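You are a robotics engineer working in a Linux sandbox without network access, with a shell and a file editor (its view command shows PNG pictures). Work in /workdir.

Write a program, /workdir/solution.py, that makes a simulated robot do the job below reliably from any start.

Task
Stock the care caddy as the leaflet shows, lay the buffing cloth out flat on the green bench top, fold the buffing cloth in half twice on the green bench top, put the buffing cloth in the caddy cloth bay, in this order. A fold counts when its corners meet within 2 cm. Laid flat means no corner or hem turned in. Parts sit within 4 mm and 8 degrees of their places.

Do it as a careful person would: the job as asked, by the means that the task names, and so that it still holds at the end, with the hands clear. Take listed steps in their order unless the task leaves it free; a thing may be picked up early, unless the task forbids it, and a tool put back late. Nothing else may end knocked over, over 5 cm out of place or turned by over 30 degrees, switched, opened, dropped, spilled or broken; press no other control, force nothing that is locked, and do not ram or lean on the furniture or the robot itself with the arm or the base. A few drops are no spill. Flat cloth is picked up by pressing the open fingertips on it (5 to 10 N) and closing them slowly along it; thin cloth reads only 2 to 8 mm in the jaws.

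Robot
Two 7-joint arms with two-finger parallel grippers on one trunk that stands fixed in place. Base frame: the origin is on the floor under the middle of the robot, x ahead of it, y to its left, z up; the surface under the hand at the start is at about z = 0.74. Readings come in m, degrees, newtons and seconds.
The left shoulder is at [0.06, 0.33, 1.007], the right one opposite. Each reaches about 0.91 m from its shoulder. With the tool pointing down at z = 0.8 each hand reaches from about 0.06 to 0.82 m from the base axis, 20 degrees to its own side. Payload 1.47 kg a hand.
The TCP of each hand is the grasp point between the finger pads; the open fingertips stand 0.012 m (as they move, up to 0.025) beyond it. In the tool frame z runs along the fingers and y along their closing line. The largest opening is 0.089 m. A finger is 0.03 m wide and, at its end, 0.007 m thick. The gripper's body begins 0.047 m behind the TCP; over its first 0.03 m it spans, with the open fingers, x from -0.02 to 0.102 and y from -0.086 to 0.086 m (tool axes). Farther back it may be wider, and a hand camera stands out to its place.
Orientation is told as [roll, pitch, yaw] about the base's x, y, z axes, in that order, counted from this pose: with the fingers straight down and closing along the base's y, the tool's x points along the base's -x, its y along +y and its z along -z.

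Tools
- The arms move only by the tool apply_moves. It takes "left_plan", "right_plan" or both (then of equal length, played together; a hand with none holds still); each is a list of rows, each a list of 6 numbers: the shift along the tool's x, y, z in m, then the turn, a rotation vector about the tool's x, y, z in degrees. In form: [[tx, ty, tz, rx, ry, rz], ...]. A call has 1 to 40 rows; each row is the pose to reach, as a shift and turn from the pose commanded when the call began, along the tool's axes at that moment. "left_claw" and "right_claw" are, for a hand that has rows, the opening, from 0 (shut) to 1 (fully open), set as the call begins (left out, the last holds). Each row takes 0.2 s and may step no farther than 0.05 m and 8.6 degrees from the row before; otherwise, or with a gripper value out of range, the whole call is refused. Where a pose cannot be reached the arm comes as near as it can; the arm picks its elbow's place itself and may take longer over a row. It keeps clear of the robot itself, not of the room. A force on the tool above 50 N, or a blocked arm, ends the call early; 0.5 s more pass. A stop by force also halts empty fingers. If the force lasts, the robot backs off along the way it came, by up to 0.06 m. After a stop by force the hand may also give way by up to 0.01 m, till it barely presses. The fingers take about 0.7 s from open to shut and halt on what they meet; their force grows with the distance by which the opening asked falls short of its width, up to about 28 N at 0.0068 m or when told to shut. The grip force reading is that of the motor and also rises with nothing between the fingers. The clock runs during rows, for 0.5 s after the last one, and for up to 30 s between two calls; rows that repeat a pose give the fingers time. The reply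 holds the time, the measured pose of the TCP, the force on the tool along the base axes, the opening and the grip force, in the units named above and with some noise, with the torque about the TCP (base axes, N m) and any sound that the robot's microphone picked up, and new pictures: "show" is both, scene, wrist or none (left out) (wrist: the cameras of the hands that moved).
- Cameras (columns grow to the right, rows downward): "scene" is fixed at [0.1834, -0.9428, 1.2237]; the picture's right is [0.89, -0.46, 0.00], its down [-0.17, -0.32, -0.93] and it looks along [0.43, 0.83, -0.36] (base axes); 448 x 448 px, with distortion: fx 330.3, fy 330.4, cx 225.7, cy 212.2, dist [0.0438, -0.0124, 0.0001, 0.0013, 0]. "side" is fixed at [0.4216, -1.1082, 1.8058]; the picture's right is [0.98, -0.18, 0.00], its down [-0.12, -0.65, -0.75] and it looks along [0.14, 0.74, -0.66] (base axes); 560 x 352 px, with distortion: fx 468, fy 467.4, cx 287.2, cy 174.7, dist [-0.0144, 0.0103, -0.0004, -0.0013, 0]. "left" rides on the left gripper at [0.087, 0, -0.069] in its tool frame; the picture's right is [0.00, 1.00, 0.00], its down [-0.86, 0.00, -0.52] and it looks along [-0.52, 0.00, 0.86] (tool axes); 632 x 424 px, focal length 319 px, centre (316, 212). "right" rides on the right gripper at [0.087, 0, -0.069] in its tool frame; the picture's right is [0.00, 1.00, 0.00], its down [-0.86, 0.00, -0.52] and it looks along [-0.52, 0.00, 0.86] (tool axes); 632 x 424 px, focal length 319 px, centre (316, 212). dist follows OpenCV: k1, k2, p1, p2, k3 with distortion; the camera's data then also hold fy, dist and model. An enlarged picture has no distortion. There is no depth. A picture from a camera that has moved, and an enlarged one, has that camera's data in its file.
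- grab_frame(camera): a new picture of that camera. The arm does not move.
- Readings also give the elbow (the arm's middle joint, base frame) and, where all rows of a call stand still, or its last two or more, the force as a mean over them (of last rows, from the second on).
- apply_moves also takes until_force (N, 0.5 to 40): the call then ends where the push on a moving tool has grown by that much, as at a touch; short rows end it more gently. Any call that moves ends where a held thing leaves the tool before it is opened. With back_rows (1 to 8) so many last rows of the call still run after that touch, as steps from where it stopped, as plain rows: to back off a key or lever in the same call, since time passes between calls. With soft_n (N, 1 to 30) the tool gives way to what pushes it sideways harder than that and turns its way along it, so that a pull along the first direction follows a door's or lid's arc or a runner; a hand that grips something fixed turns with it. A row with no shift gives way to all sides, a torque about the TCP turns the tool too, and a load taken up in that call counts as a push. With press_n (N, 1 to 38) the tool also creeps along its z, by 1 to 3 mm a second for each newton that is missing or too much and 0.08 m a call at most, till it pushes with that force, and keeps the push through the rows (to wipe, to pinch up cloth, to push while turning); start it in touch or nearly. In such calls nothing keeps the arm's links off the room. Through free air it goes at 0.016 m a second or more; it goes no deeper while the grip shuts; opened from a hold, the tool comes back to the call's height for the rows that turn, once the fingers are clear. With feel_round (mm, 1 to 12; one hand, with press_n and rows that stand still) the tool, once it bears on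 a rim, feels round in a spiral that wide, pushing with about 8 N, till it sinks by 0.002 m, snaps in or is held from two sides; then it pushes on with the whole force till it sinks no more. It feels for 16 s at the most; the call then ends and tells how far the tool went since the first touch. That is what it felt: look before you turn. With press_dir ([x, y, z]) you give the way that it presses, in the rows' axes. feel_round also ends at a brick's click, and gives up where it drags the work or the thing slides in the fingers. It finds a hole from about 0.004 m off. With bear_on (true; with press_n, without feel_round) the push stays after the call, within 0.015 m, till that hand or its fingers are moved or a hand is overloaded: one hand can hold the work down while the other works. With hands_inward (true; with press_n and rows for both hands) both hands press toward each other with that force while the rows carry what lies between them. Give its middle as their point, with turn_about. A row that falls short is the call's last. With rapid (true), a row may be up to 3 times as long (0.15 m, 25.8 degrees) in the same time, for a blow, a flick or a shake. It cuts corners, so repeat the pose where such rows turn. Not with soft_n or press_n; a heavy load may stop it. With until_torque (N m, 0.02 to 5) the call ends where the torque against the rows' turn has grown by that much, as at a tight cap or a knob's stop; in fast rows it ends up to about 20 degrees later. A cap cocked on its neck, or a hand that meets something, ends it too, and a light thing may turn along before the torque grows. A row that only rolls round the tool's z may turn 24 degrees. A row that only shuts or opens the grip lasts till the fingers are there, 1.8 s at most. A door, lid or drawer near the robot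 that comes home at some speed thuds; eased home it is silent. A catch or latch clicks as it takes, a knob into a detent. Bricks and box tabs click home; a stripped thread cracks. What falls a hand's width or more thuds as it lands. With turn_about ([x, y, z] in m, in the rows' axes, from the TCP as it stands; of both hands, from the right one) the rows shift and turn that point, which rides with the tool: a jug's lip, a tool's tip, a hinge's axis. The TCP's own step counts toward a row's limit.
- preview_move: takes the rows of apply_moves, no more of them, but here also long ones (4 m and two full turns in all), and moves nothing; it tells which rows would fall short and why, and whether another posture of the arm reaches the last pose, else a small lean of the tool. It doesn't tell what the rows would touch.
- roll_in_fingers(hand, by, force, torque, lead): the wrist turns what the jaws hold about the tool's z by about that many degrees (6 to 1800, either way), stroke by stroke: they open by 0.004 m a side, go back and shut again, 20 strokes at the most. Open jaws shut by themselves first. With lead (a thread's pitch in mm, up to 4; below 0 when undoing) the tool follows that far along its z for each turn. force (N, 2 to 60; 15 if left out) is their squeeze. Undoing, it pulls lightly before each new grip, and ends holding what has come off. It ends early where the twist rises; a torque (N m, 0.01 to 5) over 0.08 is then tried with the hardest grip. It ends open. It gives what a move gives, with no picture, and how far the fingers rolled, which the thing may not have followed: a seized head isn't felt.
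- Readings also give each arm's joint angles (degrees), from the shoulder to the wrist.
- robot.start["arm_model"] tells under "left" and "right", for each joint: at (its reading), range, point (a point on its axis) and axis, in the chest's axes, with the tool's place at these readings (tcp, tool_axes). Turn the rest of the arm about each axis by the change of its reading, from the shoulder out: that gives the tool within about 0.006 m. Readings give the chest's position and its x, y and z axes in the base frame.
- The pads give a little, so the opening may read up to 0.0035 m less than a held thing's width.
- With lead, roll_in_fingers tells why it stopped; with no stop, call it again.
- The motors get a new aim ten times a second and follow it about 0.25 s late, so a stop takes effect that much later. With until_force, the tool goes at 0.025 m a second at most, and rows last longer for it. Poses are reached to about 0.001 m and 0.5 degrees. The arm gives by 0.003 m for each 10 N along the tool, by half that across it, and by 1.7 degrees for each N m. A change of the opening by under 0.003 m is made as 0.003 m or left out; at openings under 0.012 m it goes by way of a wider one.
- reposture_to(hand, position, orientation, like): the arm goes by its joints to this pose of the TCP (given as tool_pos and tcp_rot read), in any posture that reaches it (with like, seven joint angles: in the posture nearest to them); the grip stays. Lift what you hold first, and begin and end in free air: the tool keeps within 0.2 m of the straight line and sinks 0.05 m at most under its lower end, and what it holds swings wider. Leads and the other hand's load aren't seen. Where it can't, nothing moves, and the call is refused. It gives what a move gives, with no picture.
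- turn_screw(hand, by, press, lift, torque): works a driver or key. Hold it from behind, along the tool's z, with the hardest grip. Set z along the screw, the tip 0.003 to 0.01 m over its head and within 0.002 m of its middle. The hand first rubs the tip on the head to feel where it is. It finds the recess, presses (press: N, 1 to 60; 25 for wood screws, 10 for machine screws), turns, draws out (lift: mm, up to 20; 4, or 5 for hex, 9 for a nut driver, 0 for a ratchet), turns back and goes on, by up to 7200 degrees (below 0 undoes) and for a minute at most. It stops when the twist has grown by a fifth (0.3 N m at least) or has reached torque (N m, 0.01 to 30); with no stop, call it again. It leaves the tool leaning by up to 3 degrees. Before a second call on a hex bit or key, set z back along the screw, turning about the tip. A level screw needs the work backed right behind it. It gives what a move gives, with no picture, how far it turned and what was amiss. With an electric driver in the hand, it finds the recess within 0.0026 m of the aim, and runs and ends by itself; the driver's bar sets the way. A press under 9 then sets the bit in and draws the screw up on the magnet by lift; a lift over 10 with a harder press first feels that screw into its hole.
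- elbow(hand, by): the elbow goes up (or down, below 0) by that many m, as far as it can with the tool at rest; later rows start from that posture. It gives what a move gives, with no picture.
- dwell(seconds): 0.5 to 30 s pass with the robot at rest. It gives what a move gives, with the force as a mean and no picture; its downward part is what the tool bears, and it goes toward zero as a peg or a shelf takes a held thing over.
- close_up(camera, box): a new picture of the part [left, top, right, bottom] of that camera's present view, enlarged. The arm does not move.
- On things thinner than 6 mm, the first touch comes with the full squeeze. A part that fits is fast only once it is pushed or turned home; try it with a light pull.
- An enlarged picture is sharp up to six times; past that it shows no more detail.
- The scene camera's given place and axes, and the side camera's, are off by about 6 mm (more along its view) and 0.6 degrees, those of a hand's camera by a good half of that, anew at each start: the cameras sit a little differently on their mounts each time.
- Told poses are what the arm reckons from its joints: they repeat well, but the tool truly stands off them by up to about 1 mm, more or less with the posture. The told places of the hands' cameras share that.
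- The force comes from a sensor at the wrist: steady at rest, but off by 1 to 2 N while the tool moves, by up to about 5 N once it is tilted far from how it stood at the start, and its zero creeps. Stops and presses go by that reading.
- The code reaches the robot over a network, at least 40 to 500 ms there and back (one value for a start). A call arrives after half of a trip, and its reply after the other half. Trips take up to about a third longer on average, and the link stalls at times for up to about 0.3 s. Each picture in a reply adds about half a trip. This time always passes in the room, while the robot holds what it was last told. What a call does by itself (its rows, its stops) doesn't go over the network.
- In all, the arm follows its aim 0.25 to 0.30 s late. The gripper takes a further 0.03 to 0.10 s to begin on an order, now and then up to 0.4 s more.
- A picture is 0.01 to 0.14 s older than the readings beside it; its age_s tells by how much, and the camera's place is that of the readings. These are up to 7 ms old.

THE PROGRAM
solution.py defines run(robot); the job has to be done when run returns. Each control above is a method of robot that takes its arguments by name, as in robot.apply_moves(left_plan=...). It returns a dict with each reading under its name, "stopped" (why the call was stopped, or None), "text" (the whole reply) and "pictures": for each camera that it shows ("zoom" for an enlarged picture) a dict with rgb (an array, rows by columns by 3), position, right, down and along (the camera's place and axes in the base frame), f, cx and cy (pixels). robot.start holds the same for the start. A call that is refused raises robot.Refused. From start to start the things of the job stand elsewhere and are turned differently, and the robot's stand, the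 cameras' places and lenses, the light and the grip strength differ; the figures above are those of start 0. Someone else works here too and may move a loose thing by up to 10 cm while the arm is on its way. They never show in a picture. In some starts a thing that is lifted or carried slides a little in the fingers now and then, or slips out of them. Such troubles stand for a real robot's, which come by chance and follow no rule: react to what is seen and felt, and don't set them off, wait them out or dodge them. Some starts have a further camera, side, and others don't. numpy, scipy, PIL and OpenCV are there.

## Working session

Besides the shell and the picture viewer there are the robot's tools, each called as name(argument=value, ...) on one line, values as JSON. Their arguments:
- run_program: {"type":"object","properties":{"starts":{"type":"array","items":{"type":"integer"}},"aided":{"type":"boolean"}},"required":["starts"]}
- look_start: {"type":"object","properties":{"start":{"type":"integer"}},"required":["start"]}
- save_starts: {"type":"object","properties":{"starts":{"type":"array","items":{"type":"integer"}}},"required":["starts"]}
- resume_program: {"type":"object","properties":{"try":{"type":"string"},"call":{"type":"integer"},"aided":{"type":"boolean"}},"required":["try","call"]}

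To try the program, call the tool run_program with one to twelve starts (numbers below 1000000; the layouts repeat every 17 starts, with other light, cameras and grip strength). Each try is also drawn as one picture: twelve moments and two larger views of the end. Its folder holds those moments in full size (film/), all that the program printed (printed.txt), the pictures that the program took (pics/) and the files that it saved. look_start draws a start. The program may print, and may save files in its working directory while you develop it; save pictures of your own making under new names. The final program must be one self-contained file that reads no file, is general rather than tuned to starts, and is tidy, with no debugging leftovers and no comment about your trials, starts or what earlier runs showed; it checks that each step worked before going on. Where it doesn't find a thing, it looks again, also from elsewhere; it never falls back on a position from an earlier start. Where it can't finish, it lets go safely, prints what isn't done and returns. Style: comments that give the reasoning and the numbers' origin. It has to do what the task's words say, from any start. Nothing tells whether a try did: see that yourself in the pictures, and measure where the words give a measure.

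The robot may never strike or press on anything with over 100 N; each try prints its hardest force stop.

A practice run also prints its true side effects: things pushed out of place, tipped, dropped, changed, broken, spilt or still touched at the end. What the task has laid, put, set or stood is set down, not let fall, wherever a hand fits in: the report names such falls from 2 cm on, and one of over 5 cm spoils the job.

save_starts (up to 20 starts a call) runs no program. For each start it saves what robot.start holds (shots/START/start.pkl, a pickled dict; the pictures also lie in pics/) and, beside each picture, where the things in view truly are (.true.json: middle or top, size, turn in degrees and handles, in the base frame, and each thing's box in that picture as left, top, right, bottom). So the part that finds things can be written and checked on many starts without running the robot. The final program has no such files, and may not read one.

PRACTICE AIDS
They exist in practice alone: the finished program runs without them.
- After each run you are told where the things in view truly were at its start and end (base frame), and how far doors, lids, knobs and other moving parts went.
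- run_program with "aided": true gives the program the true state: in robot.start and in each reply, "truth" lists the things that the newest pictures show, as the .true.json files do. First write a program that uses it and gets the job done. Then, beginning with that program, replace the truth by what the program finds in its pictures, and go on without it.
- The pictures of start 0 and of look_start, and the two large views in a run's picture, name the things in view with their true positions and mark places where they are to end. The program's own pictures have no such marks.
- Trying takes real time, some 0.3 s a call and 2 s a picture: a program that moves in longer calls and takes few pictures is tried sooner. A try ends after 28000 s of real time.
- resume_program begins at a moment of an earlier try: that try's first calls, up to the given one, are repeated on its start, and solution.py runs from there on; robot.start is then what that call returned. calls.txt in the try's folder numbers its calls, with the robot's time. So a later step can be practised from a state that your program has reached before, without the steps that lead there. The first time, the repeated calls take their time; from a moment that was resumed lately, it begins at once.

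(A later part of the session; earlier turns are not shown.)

```bash
cd /workdir; cat dev/sum.py; python3 dev/sum.py 114 | cut -c1-900
```

```text
import sys,glob,re
for d in sorted(glob.glob(f'/workdir/runs/{sys.argv[1]}_*'),key=lambda s:int(s.split('start')[1])):
    out=[]
    for l in open(d+'/log.txt'):
        if 'LOOK' in l:
            m=re.search(r'folds=(\w+) open=([\d.]+)',l); a=re.search(r'apart (\d+)',l); n='neat=1' in l
            out.append(('B' if 'bay=1' in l else 'F'+m[1]+':' if m[1]!='None' else '')+(m[2].lstrip('0') if not a else '('+a[1]+')')+('*' if n else ''))
        elif ' chose ' in l:
            v=eval('['+l.split('] [')[-1]); out.append(('a' if v[0] else 'I')+('<' if v[1]<0 else '>')+('c' if v[2]>270 else 's' if v[2]<200 else ''))
        elif ' wipe ' in l: out.append('W%d'%l.count('['))
        elif ' fold ' in l: out.append('fold')
        elif ' again ' in l: out.append('again')
        elif ' away ' in l: out.append('away')
        elif ' trail ' in l: out.append('T')
        elif ' trailed ' in l: out.append('t')
        elif ' join ' in l: out.append('J')
        elif ' shift [' in l: out.append('S')
        elif ' raised ' in l: out.append('r'+l.split('[')[-1].strip()[:-1])
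        elif ' scoop ' in l: out.append('w'+'/'.join(re.findall(r' w([\d.]+)',l)))
        elif 'stacked' in l: out.append('st'+l.split()[-1][0])
        elif ' stretched' in l: out[-1]+='+'
        elif 'With the cloth' in l:
            s='!!'+l[16:60].strip()
            if s not in out[-2:]: out.append(s)
        elif 'BOXED' in l: out.append('BOX') if 'BOX' not in out[-2:] else 0
        elif l.startswith('DONE'): out.append('DONE')
        elif l.startswith('rt'): out.append(l.strip())
        elif 'Error' in l or 'Failed:' in l: out.append('['+l.strip()[-60:]+']')
    print(d.split('/')[-1],' '.join(out))
114_start85 .26 T t .24 .27 I<+ .38 J+ .75 I<+ BOX !!there is no clear way for the left arm. .56 I<+ .83 .89 W2 .99* fold F1:(8)* S F1:(9)* again F1:(9)* again F1:(9)* again F2:(24) stF away w8.9 B(20)* stT DONE B.25 T t .36 J .35 rt 1682 964.1 []
114_start86 .21 T t .18 .23 T t .28 J+ .45 J .41 J+ .37 T t .24 J .25 J+ .47 .55 I>c+ .82 .88 W2+++ .95 W1 .97* fold F1:(13)* S F1:(13)* again F1:(13)* again F1:(13)* again F1:(13)* again F1:(14)* T t .35 rt 1701 858.9 []
114_start87 .24 T t .23 .27 T .28 T t .31 J+ .52 .53 I>c+ .84 .88 W2 .98* fold F1:(27)* S F1:(26)* again F1:(29) W1 F1:(30) W1 F1:(31)* T t .43 J+ .35 rt 1669 911.4 []
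114_start89 .24 T t .29 J+ .43 T t .33 J+ .57 T t .20 J .20 J+ .24 T .27 T t .46 J .44 J+ .49 I>+ .37 .41 T t .41 J+ .51 rt 1693 835.3 []
114_start90 .21 T t .28 .35 T t .45 J+ .38 J .38 J+ .35 T t .30 J .32 J+ .51 I>c+ .83 I>c+ .87 W2 .99* fold F1:(5)* S F1:(5)* again F2:(19)* stT away w11.6 B(58) T t .23 J .22 rt 1689 869.7 []
114_start92 .23 T t .51 J+ .78 I>c+ .82 W2 .90 W2++ .98* S .99* fold F1:(9)* S F1:(9)* again F1:(9)* again F1:(11) again F1:(12) again F2:(33) T t .35 J+ .40 I>c+ .37 J+ .53 I<+ .62 J+ .43 rt 1733 1002.2 []
114_start93 .21 T t .51 J+ .62 J+ .91 W2 1.00* S 1.00* fold F1:(10)* S F1:(9)* again F2:(26)* stF away w5.3 B(22)* stT DONE B.24 T t .28 J+ .50 I>c+ .54 .57 T t .45 J+ .61 J+ .90 rt 1693 981.5 []
114_start95 .19 T t .04 .20 T t .33 J .35 J+ .72 .83 I>c+ .86 W2+++ .90 W1+ .98 W1++ .98 I>c+ .90 W1 .97 W1+ 1.01* S 1.00* fold F1:(10)* S F1:(11)* again F1:(10)* again F1:(9) again F2:(32) T t .34 J+ .46 rt 1681 949.1 []
114_start96 [<run_path>.Failed: the lemon oil bottle is not in its pocket] .26 T t .35 .40 T t .52 .55 T t .39 .39 T t .30 .31 I>c+ .61 J+ .69 T t .55 .58 T t .43 .48 T t .41 rt 1644 940.1 ['oil', 'paste', 'strings', 'eraser', 'brush']
114_start97 [<run_path>.Failed: the fret eraser is not in its pocket] .20 T t .28 J+ .35 J+ .51 T t .38 J !!there is no clear way for the right arm. .39 T t .37 J .37 J+ .71 S .72 T t .38 J+ !!the arms have no clear way with the cloth. .31 T t .30 .33 rt 1611 997.9 ['eraser', 'brush']
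114_start99 [<run_path>.Failed: the fret eraser is not in its pocket] .22 T t .32 J !!there is no clear way for the right arm. .37 T t .36 J .39 J+ .46 J+ BOX .50 a<s+ .30 .41 a<s+ .45 .53 T t .41 J+ .81 a>c .80 I>c .79 I<+ .70 rt 1668 1062.4 ['eraser', 'brush']
114_start100 BOX [<run_path>.Failed: there is no clear way for the left arm] !!there is no clear way for the left arm. BOX [<run_path>.Failed: the cloth is not folded and in its bay] rt 436 492.8 ['polish', 'oil', 'paste', 'strings', 'eraser', 'brush']
```

```bash
cd /workdir; for s in 96 97 99; do echo == $s; sed -n '1,/^CLOTH/p' runs/114_start$s/log.txt | cut -c1-200 | tail -60; done; echo == 100; head -30 runs/114_start100/log.txt | cut -c1-250
```

```text
== 96
   WIDE 2 left [ 19.  -8.  -3. 109.  -0.  79. -14.] [-43. -14.  52. 109.  11.  80. -24.] [0.48, 0.2106, 1.0705]
   WIDE 3 left [-39. -14.  49. 109.  10.  80. -23.] [ 117.   25. -116.  108.   23.   84.  -33.] [0.48, 0.2106, 1.0705]
cad [ 632.2 -101.8   -0.2] 0.13 [] 0.3900000000000008 0.5680000000000001
#18 polish up=True yaw180 p0 sure=0.53 low [ 0.4 -0.7  0. ] 0.75 
     held w=0.0372 dy=-1.0 [0.1 0.3] match 0.80 still 0.79 true [0.8 1.1 0.4] 0
     in: [0. 0.] [0.5 0.2 0.2] misfit 0.15 t 52.8
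     seat polish [ 0.3 -0.1  0. ] 0.58 0.93
#33 oil up=True yaw180 p0 sure=0.53 low [-0.3 -0.8  0. ] 0.69 
     shift oil 180 90 0.055999999999999994 [ 440.  -240.5  767.5]
     shift oil 180 90 0.055999999999999994 [ 440.  -280.5  767.5]
     shift oil 180 90 0.055999999999999994 [ 440.  -300.5  767.5]
     shift oil 180 90 0.055999999999999994 [ 440.  -300.5  767.5]
     shift oil 180 90 0.055999999999999994 [ 440.  -300.5  767.5]
Traceback (most recent call last):
  File "solution.py", line 2955, in run
    Stocker(b).stock()
    ~~~~~~~~~~~~~~~~^^
  File "solution.py", line 1490, in stock
    raise Failed(f"the {part.name} is not in its pocket")
<run_path>.Failed: the lemon oil bottle is not in its pocket

CLOTH 197
== 97
   WIDE 2 left [-41. -10.  24. 110.   4.  79. -48.] [  89.   25. -117.  109.   23.   84.  -63.] [0.48, 0.4336, 1.0696]
cad [531.6  -1.7 360.1] 0.12 ['polish'] 0.2900000000000008 0.6679999999999999
#23 polish up=True yaw230 p0 sure=0.55 low [0.  0.1 0. ] 0.74 
     held w=0.0372 dy=-0.5 [0.6 1.3] match 0.84 still 0.83 true [ 1.  -0.6  0.4] 0
     in: [0. 0.] [0.5 0.5 0.2] misfit 0.11 t 60.8
     seat polish [-0.1  0.3  0. ] 0.77 0.6
#38 oil up=True yaw220 p0 sure=0.43 low [-1.2  0.2  0. ] 0.71 
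     held w=0.0299 dy=-1.0 [0.  0.1] match 0.90 still 0.90 true [ 1.2  0.6 -0.4] 0
     in: [0. 0.] [ 0.2 -0.  -0.1] misfit 0.16 t 82.6
     seat oil [ 0.5 -0.3  0. ] 0.68 0.94
#53 paste up=True yaw240 p0 sure=0.51 low [-1.   0.8  0. ] 0.51 
     held w=0.048 dy=-0.6 [0.  0.9] match 0.67 still 0.66 true [1.2 1.  0.3] 0
     in: [0. 0.] [0.9 0.4 0. ] misfit 0.14 t 104.1
     seat paste [-0.4  1.1  0. ] 0.74 0.95
#68 strings up=True yaw340 p0 sure=0.56 low [-0.3  0.3  0. ] 0.79 
     held w=0.0216 dy=0.1 [0.1 0.3] match 0.86 still 0.86 true [ 0.6  0.3 -0.1] 0
     in: [0. 0.] [ 1.3 -0.4  0.1] misfit 0.11 t 125.7
     seat strings [ 1.1 -0.7  0. ] 0.53 0.97
#83 eraser up=True yaw270 p0 sure=0.81 low [-0.1  0.   0. ] 0.79 
     no carry True
#99 eraser up=True yaw270 p0 sure=0.83 low [-0.3 -0.1  0. ] 0.76 
   ! 103 stopped in row 15 (right hand): the held thing left the tool; the commanded pose is now the measured one
     no carry False
     shift eraser 180 90 0.076 [360.   98.1 764.6]
     shift eraser 180 90 0.076 [340.   38.1 764.6]
     shift eraser 0 -90 0.076 [340.   38.1 764.6]
     shift eraser 0 -90 0.076 [340.   38.1 764.6]
     shift eraser 0 -90 0.076 [340.   38.1 764.6]
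Traceback (most recent call last):
  File "solution.py", line 2955, in run
    Stocker(b).stock()
    ~~~~~~~~~~~~~~~~^^
  File "solution.py", line 1490, in stock
    raise Failed(f"the {part.name} is not in its pocket")
<run_path>.Failed: the fret eraser is not in its pocket

CLOTH 208
== 99
   WIDE 2 left [ 24.  -7.  -4. 107.  -0.  80. -10.] [-45. -13.  57. 107.  11.  81. -20.] [0.4798, 0.1827, 1.0703]
   WIDE 3 left [-41. -12.  54. 107.  10.  80. -19.] [ 117.   25. -112.  106.   23.   84.  -30.] [0.4798, 0.1827, 1.0703]
   WIDE 4 right [-73.   9.  92. 112.  -9.  68. -38.] [ 15.  -0.  -0. 112.   0.  68. -45.] [0.5185, -0.2086, 0.9949]
cad [ 682.4 -203.1   -0.1] 0.18 [] 0.4400000000000007 0.478
#18 polish up=True yaw180 p0 sure=0.52 low [ 0.2 -0.8  0. ] 0.63 
     held w=0.0372 dy=0.3 [0.9 1.6] match 0.84 still 0.83 true [-0.4 -0.4 -0. ] 0
     in: [0. 0.] [ 0.5  0.1 -0.3] misfit 0.1 t 56.3
     seat polish [ 0.5 -0.6  0. ] 0.72 0.91
#33 oil up=True yaw180 p0 sure=0.52 low [-0.  -0.6  0. ] 0.74 
     held w=0.0296 dy=0.4 [0.4 0.6] match 0.64 still 0.63 true [ 0.1 -0.8  0.6] 0
     in: [0. 0.] [0.2 0.1 0. ] misfit 0.17 t 79.4
     seat oil [ 0.2 -1.6  0. ] 0.64 0.74
#48 paste up=True yaw240 p0 sure=0.50 low [ 4.6 -2.   0. ] 0.09 
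#57 paste up=True yaw190 p0 sure=0.73 low [-0.1 -1.   0. ] 0.49 
     held w=0.0477 dy=0.0 [0.2 1.1] match 0.54 still 0.53 true [0.3 0.  0.9] 0
     in: [0. 0.] [-0.2  0.1  0. ] misfit 0.13 t 114.5
     seat paste [ 0.3 -1.6  0. ] 0.63 0.96
#79 strings up=True yaw230 p0 sure=0.59 low [ 0.8 -0.3  0. ] 0.73 
     held w=0.0217 dy=0.7 [1.1 3. ] match 0.71 still 0.69 true [ 1.8 -0.6 -0.3] 0
     in: [0. 0.] [-0.2  0.2 -0.1] misfit 0.18 t 149.3
     seat strings [0.7 1.  0. ] 0.64 0.88
#94 eraser up=True yaw90 p0 sure=0.85 low [ 0.2 -0.8  0. ] 0.58 
     held w=0.0192 dy=-0.1 [0.1 0.9] match 0.29 still 0.27 true [ 0.3  0.9 -0.4] 0
     shift eraser 90 0 0.046 [ 510.  -242.8  767.9]
     shift eraser 90 0 0.046 [ 510.  -242.8  767.9]
     shift eraser 90 0 0.046 [ 510.  -242.8  767.9]
     shift eraser 90 0 0.046 [ 510.  -242.8  767.9]
Traceback (most recent call last):
  File "solution.py", line 2955, in run
    Stocker(b).stock()
    ~~~~~~~~~~~~~~~~^^
  File "solution.py", line 1490, in stock
    raise Failed(f"the {part.name} is not in its pocket")
<run_path>.Failed: the fret eraser is not in its pocket

CLOTH 249
== 100
   BOXED left
   BOXED left
   BOXED left
   WHY ['left'] [array([ 431.,  175., 1073.])] [array([ 28., -10.,  -4., 106.,  -0.,  84.,  -5.]), array([ 21., -18.,   0., 120.,   0.,  77., -39.])] (np.float64(0.53), np.float64(-0.104))
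Traceback (most recent call last):
  File "solution.py", line 2954, in run
    b.look_round(); print('cad',b.caddy.pose*[1e3,1e3,57.3],round(b.caddy.misfit,2),[p.key for p in b.parts if p.pose is None],b.front,g.wall_y)
    ~~~~~~~~~~~~^^
  File "solution.py", line 1174, in look_round
    self.park("left")
    ~~~~~~~~~^^^^^^^^
  File "solution.py", line 1257, in park
    self.travel(hand, (pos, attitude(180)), grip=0.03)
    ~~~~~~~~~~~^^^^^^^^^^^^^^^^^^^^^^^^^^^^^^^^^^^^^^^
  File "solution.py", line 1248, in travel
    reply = rig.play({hand: path or [pose]}, **options)
  File "solution.py", line 2881, in play
    try: return super().play(paths,**k)
                ~~~~~~~~~~~~^^^^^^^^^^^
  File "solution.py", line 371, in play
    raise Failed(f"there is no clear way for the {' and '.join(paths)} arm")
<run_path>.Failed: there is no clear way for the left arm

CLOTH 5
   BOXED left
   BOXED left
   BOXED left
   WHY ['left'] [array([ 427.,  176., 1074.])] [array([ 29., -11.,  -3., 107.,  -1.,  84.,  -4.]), array([ 21., -18.,   0., 120.,   0.,  77., -39.])] (np.float64(0.54), np.float64(-0.106))
With the cloth: there is no clear way for the left arm.
   BOXED left
```

```bash
cd /workdir; cat dev/e_stock.py
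```

```text
# ---------------------------------------------------------------------------
# Stocking the caddy. The right hand does it all: only it reaches the pockets.
# ---------------------------------------------------------------------------
class Grasp:
    """A way to hold a part: the hand turned by `yaw` about the part's axis and
    tipped by `pitch` about its closing line, which leaves the pads flat on it.
    `pos` and `rot` are the hand's pose in the part's frame."""

    PLAY = 0.011        # the jaws come down this much wider than the part

    def __init__(self, part, yaw, pitch, low=False):
        shape = part.shape
        hold = max(shape.height - 0.06, 0.003) if low else part.hold       # 0.06 m is what the jaws take in
        self.part, self.yaw, self.pitch = part, yaw, pitch
        self.width = 2 * (shape.radius + np.abs(heading(yaw + 90)[:2]) @ shape.core)
        self.rot = attitude(yaw, pitch, yaw + 180)
        tip = tip_length(self.width)
        if part.upright():
            # The middle of what the pads touch lies on the part's axis, and no
            # corner of a fingertip (0.016 m from its middle) comes lower than `hold`.
            behind = min(0.02, (shape.height - hold) / 2)
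            height = hold + behind * -self.rot[2, 2] + 0.016 * abs(self.rot[2, 0])
            self.pos = height * UP - (tip - behind) * self.rot[:, 2]
        else:
            # On a part that lies, the lower corner of the fingertips stops 2 mm
            # over what it lies on (a part's own x then points down).
            rise = 0.002 + 0.016 * abs(self.rot[0, 0]) - shape.radius - shape.core[0]
            along = max(shape.height / 2, min(shape.height - 0.025, 0.05))      # room for the hand when it is stood up
            self.pos = np.array([-max(rise, -0.012), 0, along]) - tip * self.rot[:, 2]
        self.origin = None      # at the moment it was taken: a picture, the hand's pose and the part's
        self.home = None        # the hand's pose that puts the part down on a free place

    def hand_at(self, foot, axes):
        return foot + axes @ self.pos, axes @ self.rot

    def part_at(self, pos, rot):
        axes = rot @ self.rot.T
        return pos - axes @ self.pos, axes

    def correct(self, hand, part):
        """Take these poses of the hand and of the part for the grasp."""
        self.pos, self.rot = (hand[0] - part[0]) @ part[1], part[1].T @ hand[1]

    def points(self):
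        """The part's surface in the tool's frame."""
        mesh = self.part.shape.mesh[:, ::4]
        mesh = np.concatenate([mesh] + [mesh[:-1] + s * np.diff(mesh, axis=0) for s in (0.25, 0.5, 0.75)])
        return (mesh.reshape(-1, 3) - self.pos) @ self.rot


class Stocker:
    ENOUGH = 0.012      # more clearance than this is no better

    def __init__(self, bench):
        self.bench, self.rig = bench, bench.rig
        self.grasp = None       # while the jaws are shut on a part
        self.balks = 0          # how often in a row a part was not as it had seemed from afar

    def stock(self):
        """Fill the pockets in the leaflet's order. A part that slips, or that
        someone moves, is looked for and taken afresh."""
        for part in self.bench.parts:
            tries = 0
            while tries < 20 and not part.seated:
                try:
                    tries += 1
                    self.stow(part)
                except (Failed, self.rig.robot.Refused) as trouble:
                    print(f"With the {part.name}: {trouble}.")
                    self.put_back()
                    self.bench.stand_back()
                    part.pose, part.seated, tries = None, False, tries + 3
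            if not part.seated:
                raise Failed(f"the {part.name} is not in its pocket")

    def stow(self, part):
        """One move that brings a part nearer to its pocket."""
        bench = self.bench
        if part.pose is None:
            bench.hunt(part)
        # It may have dropped into its pocket, or half way.
        if part.over_pocket(bench.caddy) and self.check_seat(part, 2):
            return
        grasp = None if part.askew or part.over_pocket(bench.caddy) or self.balks > 2 else self.plan(part)
        if grasp is None:
            self.shift(part)
        elif not self.pick(grasp):
            self.balks += 1
        elif not (self.insert(grasp) if part.upright() else self.stand_up(grasp)):
            last = self.rig.pose("right")[0]
            self.put_back()
            bench.hunt(part, last)
        elif part.over_pocket(bench.caddy):
            self.check_seat(part, 1)

    # -- choosing how to hold and turn --------------------------------------------
    def choose(self, part, options, opening):
        """Of (key, hand pose) options, the key of the one that is clearest of
        the neighbours and, that given, the least turn away; None if none fits."""
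        points, now, rated = hand_points(opening), self.rig.pose("right")[1], []
        for key, pose in options:
            room = min(self.bench.clearance(points, [pose], part), self.ENOUGH)
            rated.append((room - 0.0006 * np.linalg.norm(rotvec(now.T @ pose[1])), room, key, pose))
        for _, room, key, (pos, rot) in sorted(rated, key=lambda r: -r[0]):
            if room > 0.0015 and self.rig.fits("right", [(pos, rot), (pos + 0.04 * UP, rot)]):
                return key
        return None

    def goal(self, grasp):
        """Where the part is to go, as a pose: into its pocket, turned in any way
        that fits; a fallen part is first stood on a free spot of the bench."""
        part, caddy = grasp.part, self.bench.caddy
        if part.upright():
            foot, axes = part.seat(caddy)
            poses = [(foot, axes @ turn(UP, a)) for a in np.radians(np.arange(0, 360, 10 if part.round else 180))]
        else:
            spots = self.bench.free_spots(part)
            poses = [(foot, turn(UP, a)) for foot in spots for a in np.radians(np.arange(0, 360, 20))]
        return self.choose(part, [(pose, grasp.hand_at(*pose)) for pose in poses], grasp.width + 0.007)

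    def grasps(self, part, pitches, play=Grasp.PLAY, low=False):
        """One after another, the grasps that fit where the part is; those pitches are for one that lies."""
        if part.upright():
            yaws = range(0, 360, 10 if part.round else 90)
            choices = [[(yaw, pitch) for yaw in yaws for pitch in {size, -size}] for size in (0, 12, 24, 36)]
        else:
            choices = [[(0, -size), (180, size)] for size in pitches]
        for choice in choices:
            grasps = [Grasp(part, *angles, low) for angles in choice]
            for width in sorted({round(g.width, 4) for g in grasps}):
                options = [(g, g.hand_at(*part.pose)) for g in grasps if round(g.width, 4) == width]
                for _ in range(2):
                    grasp = self.choose(part, options, width + play)
                    if grasp is None:
                        break
                    yield grasp
                    options = [option for option in options if option[0] is not grasp]

    def plan(self, part):
        """A grasp that fits both where the part is and where it is to go; or None. To stand
        a part up, the hand takes about half of the quarter turn before it, and half after."""
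        return next((grasp for grasp in self.grasps(part, (55, 65, 45, 75)) if self.goal(grasp) is not None), None)

    def plan_shift(self, part):
        """A grasp, the opening for it, and the hand's pose that puts the part on a free spot, turned so that `plan` succeeds; or None."""
        (foot, axes), base = part.pose, at(part.block().centre, part.levels()[0])
        grasps = [(grasp, grasp.width + play) for play in (0.026, 0.017, 0.008)
                  for grasp in itertools.islice(self.grasps(part, (90, 70, 110), play, low=True), 2)]
        for spot, angle in itertools.product(self.bench.free_spots(part), np.radians([0, 45, -45, 90, -90, 135, -135, 180])):
            part.pose = spot + turn(UP, angle) @ (foot - base), turn(UP, angle) @ axes
            goals = ((grasp, opening, grasp.hand_at(*part.pose)) for grasp, opening in grasps)
            found = next((goal for goal in goals if self.choose(part, [(goal, goal[2])], goal[1])), None)
            good, part.pose = found and self.plan(part), (foot, axes)
            if good:
                return found
        return None

    # -- picking ----------------------------------------------------------------
    def over(self, pose, height=HOVER):
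        pose = at(pose[0], max(height, pose[0][2] + 0.03)), pose[1]
        return self.bench.leant("right", *pose) or pose

    def descend(self, grasp, opening):
        """Quickly to just over the part, then round it, slowly enough to stop
        at a touch. Gives the pose over it, and whether the hand was stopped."""
        rig, part = self.rig, grasp.part
        pos, rot = grasp.hand_at(*part.pose)
        above = at(pos, part.levels()[1] + tip_length(opening) + 0.012), rot
        rig.play({"right": [self.over((pos, rot), rig.pose("right")[0][2]), above]})
        return above, rig.go("right", pos, rot, step=0.01, until_force=5)["stopped"]

    def shift(self, part):
        """Move a part that lies askew, or cannot be taken properly where it is, to a free spot of the bench."""
        bench, rig, self.balks = self.bench, self.rig, 0
        plan = self.plan_shift(part)
        if plan is None:
            return self.drag(part)
        grasp, opening, goal = plan
        print("     shift", part.key, grasp.yaw, grasp.pitch, opening, goal[0] * 1e3)
        bench.travel("right", self.over(grasp.hand_at(*part.pose)), grip=opening)
        if self.descend(grasp, opening)[1]:
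            rig.go("right", rig.pose("right")[0] + 0.002 * UP)
        rig.grip("right", 0.0)
        self.grasp, grasp.home = grasp, goal
        self.put_back()
        bench.hunt(part, goal[0])

    def drag(self, part):
        """Where a wall or a neighbour leaves no room for a finger, the shut
        fingertips are pressed on the part and draw it into the open."""
        bench, rig, (foot, axes), (low, high) = self.bench, self.rig, part.pose, part.levels()
        shadow = foot + part.shape.surface[0][::10] @ axes.T
        shadow[:, 2] = Caddy.TOP
        others = [other.block() for other in bench.parts if other is not part and other.pose is not None]
        if low < Caddy.TOP - 0.002:
            others.append(bench.caddy)

        def room(shift):
            """How far it would be from the others and the bench's edge; staying on its level counts for 0.02 m."""
            points = shadow + shift
            level = np.mean(bench.caddy.height(points) == bench.caddy.height(part.block().centre))
            return min([points[:, 0].min() - bench.front] + [other.distance(points).min() for other in others]) + 0.02 * level

        shift = max((0.035 * heading(a) for a in range(0, 360, 20)), key=lambda shift: room(shift / 2) + room(shift))
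        top = at(part.block().centre - shift / 5, high)
        poses = [(top - tip_length(0.0) * rot[:, 2], rot) for lean in (0, 15) for toward in range(0, 360, 90 if lean else 360)
                 for rot in (attitude(yaw, lean, toward) for yaw in range(0, 360, 30))]
        poses = [pose for pose in poses if bench.clearance(hand_points(0.0), [(pose[0] + shift, pose[1])], part) > 0.003]
        pose = self.choose(part, [(pose, pose) for pose in poses], 0.0)
        if pose is None or high - low > 0.04:
            raise Failed("the hand cannot get at it")
        print("     drag", part.key, shift * 1e3)
        bench.travel("right", self.over(pose), grip=0.0)
        rig.go("right", pose[0] + 0.025 * UP, pose[1])
        rig.go("right", pose[0] - 0.002 * UP, pose[1], step=0.005, until_force=3)
        rig.go("right", rig.pose("right")[0] + shift, step=0.005, press_n=3, anyway=True)
        self.release(0.0)
        bench.hunt(part)

    def pick(self, grasp):
        """Take the part. False if it is not where it was, or the way is not clear any more."""
        bench, rig, part = self.bench, self.rig, grasp.part
        opening, before = grasp.width + Grasp.PLAY, part.pose
        bench.travel("right", self.over(grasp.hand_at(*before)), grip=opening, hold=1)
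        if part not in bench.note_parts(hand_view(rig, "right"), [p for p in bench.parts if not p.seated]):
            bench.hunt(part)
            return False
        if part.pose[1][:, 0] @ before[1][:, 0] < -0.7:      # the eraser looks alike from both ends
            part.pose = part.pose[0], turn(UP, np.pi) @ part.pose[1]
        pos, rot = grasp.hand_at(*part.pose)
        if (np.linalg.norm(part.pose[0] - before[0]) > 0.012 or np.abs(part.pose[1] - before[1]).max() > 0.3
                or bench.clearance(hand_points(opening), [(pos, rot)], part) < 0.0012):
            return False
        above, stopped = self.descend(grasp, opening)
        view = hand_view(rig, "right")
        pose, agreed = part.refine(view, view.free, part.pose, 0.005)
        self.debug0(locals())
        if not stopped and agreed > 0.3 and np.linalg.norm(pose[0] - part.pose[0]) < 0.003:
            rig.grip("right", 0.0)
            if abs(rig.opening("right") - grasp.width + 0.0015) < 0.004:
                self.note_grasp(grasp, (pose[0] + part.pose[0]) / 2)
                return True
            rig.grip("right", opening)
        rig.go("right", *above)
        return False

    def note_grasp(self, grasp, foot):
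        """Record how the part sits in the jaws, which have drawn it to their middle."""
        part, (pos, rot) = grasp.part, self.rig.pose("right")
        closing, axes = at(rot[:, 1], 0), part.pose[1]
        if not (part.round and part.upright()):
            axes = turn(UP, np.radians(bearing(closing) - bearing(axes @ grasp.rot[:, 1]))) @ axes
        foot = foot + closing * ((pos - foot) @ closing)
        # The pocket will be judged by the camera, so the middle is taken as that sees it.
        view = hand_view(self.rig, "right")
        shift = part.shape.fit(view, lambda v: (foot + v[0] * closing, axes), [0.0], view.free, prior=300)[0]
        part.pose = foot + np.clip(shift[0], -0.001, 0.001) * closing, axes
        grasp.correct((pos, rot), part.pose)
        grasp.origin, grasp.home = (view, (pos, rot), part.pose), (pos, rot)
        self.grasp, self.balks = grasp, 0
        self.dy = shift[0]

    def holds(self, grasp, view):
        """Whether the part is still held well enough; the grasp is brought up to date.
        The camera rides with the hand, so unless the part has slid or turned between
        the pads, its edges and print are on the same pixels as when it was taken."""
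        rig, shape = self.rig, grasp.part.shape
        if abs(rig.opening("right") - grasp.width + 0.0015) > 0.004:
            return False
        first, (pos, rot), (foot, axes) = grasp.origin
        pivot = pos + (tip_length(grasp.width) - 0.012) * rot[:, 2]
        points, normals = foot + shape.surface[0] @ axes.T, shape.surface[1] @ axes.T
        points = points[(((first.pos - points) * normals).sum(1) > 0)
                        & (first.sample(first.free, first.project(points)) > 0.99)]
        before, after = first.sample(first.edges(), first.project(points)), view.edges()
        before = unit(before - before.mean())

        def moved(values):
            tipped = turn(rot[:, 1], values[1])
            return tipped, pivot - tipped @ (pivot + values[0] * axes[:, 2])

        def score(rows):
            pixels = first.project(np.array([points @ r.T + p for r, p in map(moved, rows)], np.float32))
            seen = view.sample(after, pixels)
            seen -= seen.mean(1, keepdims=True)
            return seen @ before / np.maximum(np.linalg.norm(seen, axis=1), 1e-6)

        trials = level_grid((-0.003, -0.2), (0.016, 0.2), (0.001, 0.02), 0).reshape(-1, 3)[:, :2]
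        values, match = climb(score, trials[np.argmax(score(trials))], (0.0005, 0.01))
        still = score(np.zeros((1, 2)))[0]
        self.debug(locals())
        if match < still + 0.1:
            values = np.zeros(2)
        if match < 0.4 or values[0] > 0.014 or abs(values[1]) > 0.19:
            return False
        tipped, shift = moved(values)
        grasp.correct((pos, rot), (tipped @ foot + shift, tipped @ axes))
        return True

    # -- carrying and putting down ------------------------------------------------
    def carry(self, grasp, goal):
        """Take the part to that pose, as low as the other things allow: it falls less if it slips."""
        bench, rig = self.bench, self.rig
        start, end = rig.pose("right"), grasp.hand_at(*goal)
        points = np.vstack([hand_points(grasp.width, 0.016), grasp.points()])
        needed = min(0.8 * bench.clearance(points, [end], grasp.part), self.ENOUGH)
        for raised in np.arange(0.006, 0.15, 0.012):
            path = [bench.leant("right", at(start[0], max(start[0][2], end[0][2] + raised)), start[1]),
                    bench.leant("right", end[0] + raised * UP, end[1]), end]
            lifted = None if None in path else rig.way({"right": path[:1]}, lenient=True)[1]
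            spins = lifted and rig.way({"right": path[1:]}, lifted, lenient=True)[0]
            print("     carry",round(raised,3),[p is None for p in path],spins) if spins is None else 0
            if spins is not None:
                rows = rig.rows({"right": path[0]}, {"right": path[1:2]}, 0.008, 4.0, spins)["right"]
                if bench.clearance(points, rows, grasp.part) >= min(needed, 0.8 * bench.clearance(points, path[:1], grasp.part)):
                    return not (rig.go("right", *path[0], step=0.02)["stopped"]
                                or rig.play({"right": path[1:]}, step=0.03, hold=1)["stopped"])
        return False

    def insert(self, grasp):
        """Carry the part to its pocket and lower it in. False if it is still in the hand, or lost."""
        bench, rig, part = self.bench, self.rig, grasp.part
        goal = self.goal(grasp)
        if goal is None or not self.carry(grasp, (at(goal[0], Caddy.TOP + 0.016), goal[1])):
            print('     no carry',goal is None)
            return False
        # Pocket and part are seen by one camera from the same distance, so its errors and the arm's drop out.
        view = hand_view(rig, "right")
        if not self.holds(grasp, view):
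            return False
        part.pose = grasp.part_at(*rig.pose("right"))
        if not bench.recheck_caddy(view):
            return False
        seat, axes = part.seat(bench.caddy)[0], goal[1]
        if not part.round:
            axes = bench.caddy.axes() @ turn(UP, np.pi * (axes[:, 0] @ bench.caddy.axes()[:, 0] < 0))
        # The hand wanders by about 0.5 mm, so a part that catches on the rim gets a second
        # try at the same place, and then at places round it, as far apart as the pocket's play.
        misses = [np.zeros(3)] * 2 + [0.0015 * heading(a) for a in (0, 180, 60, 240, 120, 300)]
        for miss in misses + [0.003 * heading(a) for a in range(0, 360, 45)]:
            above, down = (grasp.hand_at(at(seat + miss, z), axes) for z in (Caddy.TOP + 0.003, seat[2] - 0.003))
            rig.play({"right": [(at(rig.pose("right")[0], max(above[0][2], rig.pose("right")[0][2])), above[1]),
                                above]}, step=0.02)
            rig.go("right", *down, step=0.005, until_force=5)
            self.debug2(locals())
            if rig.opening("right") < grasp.width - 0.006:
                return False
            # On the rim the rounded foot sinks by 4 mm at most.
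            if grasp.part_at(*rig.pose("right"))[0][2] < Caddy.TOP - 0.008:
                self.release(grasp.width + 0.007)
                part.pose = seat, axes
                return True
        return False

    def stand_up(self, grasp):
        """Turn a fallen part upright in the air and stand it on the bench."""
        rig, part = self.rig, grasp.part
        goal = self.goal(grasp)
        if goal is None:
            return False
        end, high = grasp.hand_at(*goal), self.bench.top(part) + part.shape.height / 2 + 0.04
        for pose in (self.over(rig.pose("right"), high), self.over(end, high), (end[0] + 0.02 * UP, end[1])):
            if not rig.prepare({"right": [pose]}) or rig.play({"right": [pose]}, step=0.025)["stopped"]:
                return False
        rig.go("right", end[0] - 0.005 * UP, end[1], step=0.005, until_force=4)
        self.release(grasp.width + 0.014)
        part.pose = goal
        return True

    def release(self, opening):
        """Open, and draw the hand straight up off the part."""
        self.rig.grip("right", opening)
        (pos, rot), self.grasp = self.rig.pose("right"), None
        self.rig.insist({"right": [(pos + 0.04 * UP, rot), self.over((pos, rot), HOVER + 0.015)]}, hold=1)

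    def put_back(self):
        """Set whatever is still in the jaws down on a free place. It may hang
        far lower than it was taken, so the hand feels its way down."""
        rig, grasp = self.rig, self.grasp
        if grasp is None:
            return
        (pos, rot), home = rig.pose("right"), grasp.home
        if np.linalg.norm((pos - home[0])[:2]) > 0.005 and rig.opening("right") > 0.005:
            high = max(self.bench.top(grasp.part) + grasp.part.shape.height * grasp.part.upright(), pos[2]) + 0.045
            for path in ([self.over((pos, rot), high)], [self.over(home, high)], [(home[0] + 0.04 * UP, home[1])]):
                if rig.opening("right") > 0.005:
                    rig.insist({"right": path}, step=0.025)
        if rig.opening("right") > 0.005:
            rig.insist({"right": [(home[0] - 0.008 * UP, home[1])]}, step=0.01, until_force=4)
        grasp.part.pose = None
        self.release(max(rig.opening("right"), grasp.width) + Grasp.PLAY)

    def check_seat(self, part, proofs):
        """Whether the part stands in its pocket, as seen from so many sides; if not, find where it is."""
        bench, rig = self.bench, self.rig
        for yaw in (None, 200, 100, 290)[proofs - 1:]:
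            part.pose, part.seated = part.seat(bench.caddy), True
            if yaw is not None:
                bench.travel("right", self.over((part.pose[0], attitude(yaw)), HOVER + 0.015), grip=0.05, hold=1)
            view = hand_view(rig, "right")
            bench.recheck_caddy(view)
            proofs -= bench.shows_seated(view, part)
            if not proofs:
                return True
        part.seated = False
        bench.hunt(part)
        return False
```

```bash
cd /workdir; cat dev/d_bench.py
```

```text
# ---------------------------------------------------------------------------
# What is known of the room, and getting about in it
# ---------------------------------------------------------------------------
HOVER = 0.90        # TCP height at which the fingertips clear the tallest bottle by 0.02 m


class Bench:
    """Looks round, keeps track of the things, and takes the hands from place to place."""

    def __init__(self, robot):
        self.rig = Rig(robot)
        self.steps = leaflet_steps()
        self.parts = sum(self.steps, [])
        self.caddy = self.leaflet = self.front = self.heap = None
        self.views = [hand_view(self.rig, hand, robot.start) for hand in HANDS]
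        self.map_room()

    # -- the room ---------------------------------------------------------------
    def map_room(self):
        """The bench's edges, the leaflet and the caddy, from the pictures so far."""
        front, left = green_edges(self.views)
        self.front = self.front if front is None else front
        if left is not None:
            self.rig.wall_y = left - 0.012      # the edge is good to that much
        self.leaflet = Leaflet.find(self.views)
        self.rig.obstacles = [] if self.leaflet is None else Leaflet.blocks(self.leaflet)
        self.caddy = self.caddy or Caddy.find(self.views)

    def get_ready(self):
        """The hands start with joint 7 near its end, where the elbows would swing out. The left elbow has
        to pass the upright to get to its place; with the hand high and well out, that swings it least."""
        rig = self.rig
        rig.play({"left": [(at((0.48, rig.pose("left")[0][1]), 1.07), attitude(150))],
                  "right": [(rig.pose("right")[0], attitude(-120))]})
        for hand in HANDS:
            rig.swing_elbow(hand)

    def look_round(self):
        """Get the arms ready, find the caddy and measure the cameras' mounts on it."""
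        rig = self.rig
        self.get_ready()
        if rig.wall_y is None:
            self.views.append(self.look_from("left", [(rig.pose("left")[0], attitude(90))]))
            self.map_room()
        self.park("left")
        for spot in ((0.55, -0.15), (0.55, 0.1), (0.5, -0.4)):
            if self.caddy is None:
                self.views.append(self.overview("right", spot, 0.42))
                self.map_room()
        if self.caddy is None:
            raise Failed("the caddy is not to be seen")
        self.calibrate()
        self.views.append(self.overview("right", self.caddy.point((-0.10, 0.06), BENCH), 0.42))
        self.map_room()
        for part in self.parts:
            best = 0.0
            for view in self.views[::-1]:
                pose, value = part.find(view, self.mask(view, part), self.floor()) if best < 0.6 else (None, 0)
                if pose is not None and value > best:
                    part.pose, best = pose, value

    def calibrate(self):
        """Pockets leave 1 mm of play and the camera's place is told to 3.5 mm only.
        Seen from three sides, the caddy's edges give both its pose and that error."""
        centre = self.caddy.point((0, -0.08), HOVER + 0.01)
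        azimuth = bearing(centre - self.rig.chain["right"].shoulder)
        views = [self.look_from("right", [self.leant("right", centre - back * heading(yaw), attitude(yaw))
                                          for back in (0.0, 0.03, -0.03, 0.06)])
                 for yaw in azimuth + np.array([290, 180, 70])]
        self.caddy = Caddy.find(views, self.caddy.pose[:2])
        if self.caddy is None:
            raise Failed("the caddy is not to be seen")
        self.caddy.fit(views)
        self.rig.mount["right"] = self.caddy.fit(views, mount=np.zeros(6))
        self.views[HANDS.index("right")].seat(self.rig.mount["right"])
        self.views += views

    # -- getting about ----------------------------------------------------------
    def leant(self, hand, pos, rot):
        """The pose, with the fingers leant outward (or, close by, inward) as
        far as the arm's reach needs; or None."""
        outward = at(pos - self.rig.chain[hand].shoulder, 0)
        for lean in np.radians([0, 10, 20, 30]) * np.sign(np.linalg.norm(outward) - 0.45):
            pose = pos, turn(np.cross(unit(outward), UP), lean) @ rot
            if self.rig.fits(hand, [pose]):
                return pose
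        return None

    def travel(self, hand, pose, **options):
        """Go to a pose above the things on the bench; if the straight way is barred,
        by way of a point where the arm and the wrist are in the middle of their ranges."""
        rig, shoulder = self.rig, self.rig.chain[hand].shoulder
        pos, rot = rig.pose(hand)
        # Toward the middle of its reach an arm always has more room.
        ease = unit(at(pos - shoulder, 0)) * np.sign(0.5 - np.linalg.norm((pos - shoulder)[:2]))
        if pos[2] < HOVER - 0.05:
            rig.insist({hand: [self.leant(hand, at(pos, HOVER), rot) or (at(pos, HOVER), rot)]},
                       {hand: [(at(pos + 0.08 * ease, HOVER), rot)]})

        def via(end, height):
            azimuth = bearing(end[0] - shoulder)
            point = at(shoulder + 0.42 * heading(azimuth), max(end[0][2], height))
            point[1] = min(point[1], (rig.wall_y or 1) - 0.2)
            return point, attitude(azimuth + 180)

        for _ in range(3):
            usual = rig.swing_elbow(hand, tolerance=25 if hand == "right" else 60)
            start = rig.pose(hand)
            paths = [[pose]] + [[via(end, height) for end in ends] + [pose]
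                                for height in (0.98, 1.12) for ends in ([pose], [start], [start, pose])]
            path = next((path for path in paths if usual and rig.prepare({hand: path})), None)
            if path is not None or not rig.fits(hand, [pose]):
                break
            # It is boxed in at the edge of its range.
            print("   BOXED", hand)
            middle = via(start, 1.1)[0], attitude(bearing(-start[1][:, 0]))
            rig.insist({hand: [between(start, middle, 0.5, 0)[:2]]}, {hand: [(start[0] + 0.08 * ease, start[1])]},
                       step=0.015, degrees=4)
        reply = rig.play({hand: path or [pose]}, **options)
        if reply["stopped"] or np.linalg.norm(rig.pose(hand)[0] - pose[0]) > 0.01:
            raise Failed(f"the {hand} hand did not get to {np.round(pose[0], 3)}")

    def park(self, hand):
        """Out of the other hand's way and sight."""
        y = min(0.48, (self.rig.wall_y or 0.45) - 0.11) if hand == "left" else -0.42
        pos = np.array([0.38, y, 1.0])
        if np.linalg.norm(self.rig.pose(hand)[0] - pos) > 0.02:
            self.travel(hand, (pos, attitude(180)), grip=0.03)
            self.rig.swing_elbow(hand, tolerance=30)

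    def stand_back(self):
        """Park both hands. Either may be in the other's way at first."""
        for hand in ("right", "left") * 2:
            with contextlib.suppress(Failed, self.rig.robot.Refused):
                self.park(hand)

    def look_from(self, hand, poses):
        """A picture from the first of these poses that the arm can take."""
        for pose in poses:
            if pose is not None and self.rig.fits(hand, [pose]):
                self.travel(hand, pose, hold=1)
                return hand_view(self.rig, hand)
        raise Failed(f"the {hand} hand cannot get its camera there")

    def overview(self, hand, spot, height, yaws=(180, 150, 210, 120, 240), lean=18):
        """A picture from `height` above the bench, nearly straight down on the spot."""
        poses = []
        for back in (0.0, 0.05, 0.1, 0.15):
            for yaw in yaws:
                rot = attitude(yaw, lean, yaw + 180)
                eye = at(spot, BENCH + height) - (back, 0, 0)
                poses.append((eye - rot @ CAMERA_AT, rot))
        return self.look_from(hand, poses)

    # -- the things -------------------------------------------------------------
    def floor(self, near=None, radius=0.0):
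        """Points 4 mm apart where a loose part can be: on the bench, on the caddy or in its bay."""
        points = level_grid(*REACHED, 0.004, BENCH).reshape(-1, 3)
        if near is not None:
            points = points[np.linalg.norm(points[:, :2] - near[:2], axis=1) < radius]
        # The bench goes on 0.02 m in front of its green top.
        keep = ((points[:, 0] > (self.front or 0) - 0.015) & (points[:, 1] < (self.rig.wall_y or 1))
                & (np.abs(points[:, 1] - self.caddy.pose[1] - 0.1) < 0.5))
        for block in self.rig.obstacles:
            keep &= block.distance(points) > 0.006
        points[:, 2] = self.caddy.height(points)
        return points[keep]

    def mask(self, view, but=None):
        """The picture without the leaflet, and without the parts that stand in front of `but`."""
        def away(part):
            return np.inf if part is None or part.pose is None else np.linalg.norm((part.pose[0] - view.pos)[:2])

        bodies = [block.points() for block in self.rig.obstacles]
        if but is not None and but.shape.main == "grey" and self.front is not None:
            # The room's floor, seen past the bench's front, is grey too.
            bodies.append(level_grid((self.front - 0.62, -1), (self.front, 1), 0.04, BENCH).reshape(-1, 3))
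        for part in self.parts:
            if away(part) < away(but):
                bodies += part.shape.bodies(*part.pose)
        return view.without(bodies, margin=2)

    def note_parts(self, view, parts, fallen=False):
        """Update these parts' poses from a picture; gives those that it shows."""
        shown = []
        for part in parts:
            mask, found = self.mask(view, part), (None, 0)
            if part.pose is not None:
                middle = part.block().centre
                found = part.find(view, mask, self.floor(middle, 0.012), not part.upright())
            if found[0] is None:
                found = max((part.find(view, mask, self.floor(), f) for f in {False, fallen}), key=lambda r: r[1])
            if found[0] is not None:
                part.pose, part.sure, part.askew = *found, False
                shown.append(part)
        return shown

    def hunt(self, part, last=None):
        """Look for a part, standing or fallen, from one place after another."""
        last = last if part.pose is None else part.pose[0]
        part.pose, guesses = None, []
        spots = [self.caddy.point(xy, BENCH) for xy in ((-0.15, -0.08), (-0.1, 0.25), (0.05, -0.15))]
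        for yaws in ((180, 150, 210), (100, 120, 80), (270, 250, 290)):
            for spot in ([] if last is None else [last + 0.09 * heading(yaws[0] + 180)]) + spots:
                try:
                    view = self.overview("right", spot, 0.34, yaws, lean=8)
                except Failed:
                    continue
                self.note_parts(view, [p for p in self.parts if p is not part and not p.seated])
                if self.note_parts(view, [part], fallen=True):
                    return self.look_closer(part)
                guesses += [part.find(view, self.mask(view, part), self.floor(), fallen, 0.12) for fallen in (False, True)]
        # Leaning on something, it fits no stance well; but it shows best in the same place from several sides.
        guesses = [(value, pose, part.shape.block(*pose).centre) for pose, value in guesses if pose is not None]
        support = [value + sum(v for v, _, other in guesses if np.linalg.norm((other - centre)[:2]) < 0.025) for value, _, centre in guesses]
        if max(support, default=0) < 0.9:
            raise Failed(f"the {part.name} is not to be seen")
        part.pose, part.askew = guesses[np.argmax(support)][1], True

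    def look_closer(self, part):
        """From above, a part that stands may look much like one that lies, and one on the caddy like one
        beside it. A close picture from another side settles that."""
        middle = part.block().centre
        with contextlib.suppress(Failed):
            view = self.look_from("right", [self.leant("right", at(middle, HOVER + 0.015), attitude(yaw)) for yaw in (230, 130, 180)])
            pose, _ = max((part.find(view, self.mask(view, part), self.floor(middle, 0.05), fallen) for fallen in (False, True)),
                          key=lambda found: found[1])
            part.pose = part.pose if pose is None else pose

    def top(self, but):
        """The height of the highest thing other than that part."""
        return max([Caddy.TOP] + [part.levels()[1] for part in self.parts if part is not but and part.pose is not None])

    def clearance(self, points, poses, but=None):
        """The least distance of these points, taken to each of the poses, from the
        other things. The caddy and the bench count 0.01 m more: nothing there tips over."""
        points = np.vstack([pos + points @ rot.T for pos, rot in poses])
        blocks = self.rig.obstacles + [p.block() for p in self.parts if p is not but and p.pose is not None]
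        firm = min(self.caddy.distance(points).min(), points[:, 2].min() - BENCH)
        return min([block.distance(points).min() for block in blocks] + [firm + 0.01 * (firm > 0.001)])

    def free_spots(self, part):
        """A few places on the green top, near the part, that are well clear of everything else."""
        points = level_grid((self.front + 0.05, self.caddy.pose[1] - 0.2),
                            (self.caddy.pose[0] + 0.05, self.caddy.pose[1] + 0.35), 0.02, BENCH).reshape(-1, 3)
        blocks = self.rig.obstacles + [p.block() for p in self.parts if p is not part and p.pose is not None]
        room = np.min([block.distance(points) for block in blocks + [self.caddy]], 0)
        merit = np.minimum(room, 0.07) - 0.1 * np.linalg.norm(points - part.pose[0], axis=1)
        spots = []
        for point in points[np.argsort(-merit)]:
            if len(spots) < 4 and all(np.linalg.norm(point - spot) > 0.05 for spot in spots):
                spots.append(point)
        return spots

    def recheck_caddy(self, view):
        """Fit the caddy's pose afresh to a close picture. False, with the caddy
        found anew, if it is not where it was."""
        filled, mask = [p.key for p in self.parts if p.seated], self.mask(view)
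        fresh = Caddy(self.caddy.pose)
        fresh.fit([view], [mask], filled)
        if fresh.misfit > 0.6:
            fresh = Caddy.find([view], self.caddy.pose[:2]) or fresh
            fresh.fit([view], [mask], filled)
        moved = np.linalg.norm((fresh.pose - self.caddy.pose) * (1, 1, 0.1))
        self.misfit = fresh.misfit
        if fresh.misfit < 0.6:
            self.caddy = fresh
            for part in self.parts:
                part.pose = part.seat(fresh) if part.seated else part.pose
        return moved < 0.004 or fresh.misfit > 0.6

    def check_caddy(self):
        """Look whether someone has moved the caddy; if so, look again where it is now."""
        self.park("left")
        for _ in range(3):
            if self.recheck_caddy(self.overview("right", self.caddy.point((0, 0), BENCH), 0.38)):
                return

    def shows_seated(self, view, part):
        """Whether the part's edges above the rim are where they are when it stands in its pocket."""
        seat, mask = part.seat(self.caddy), self.mask(view, part)
        pose, agreed = part.refine(view, mask, seat, 0.004, part.depth + 0.001)
        likeness = part.shape.likeness(view, pose[0][None], pose[1], mask, part.depth + 0.001)[0]
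        print('     seat',part.key,(pose[0]-seat[0])*1e3,round(agreed,2),round(likeness,2))
        return agreed > 0.4 and likeness > 0.2 and np.linalg.norm(pose[0] - seat[0]) < 0.0025
```

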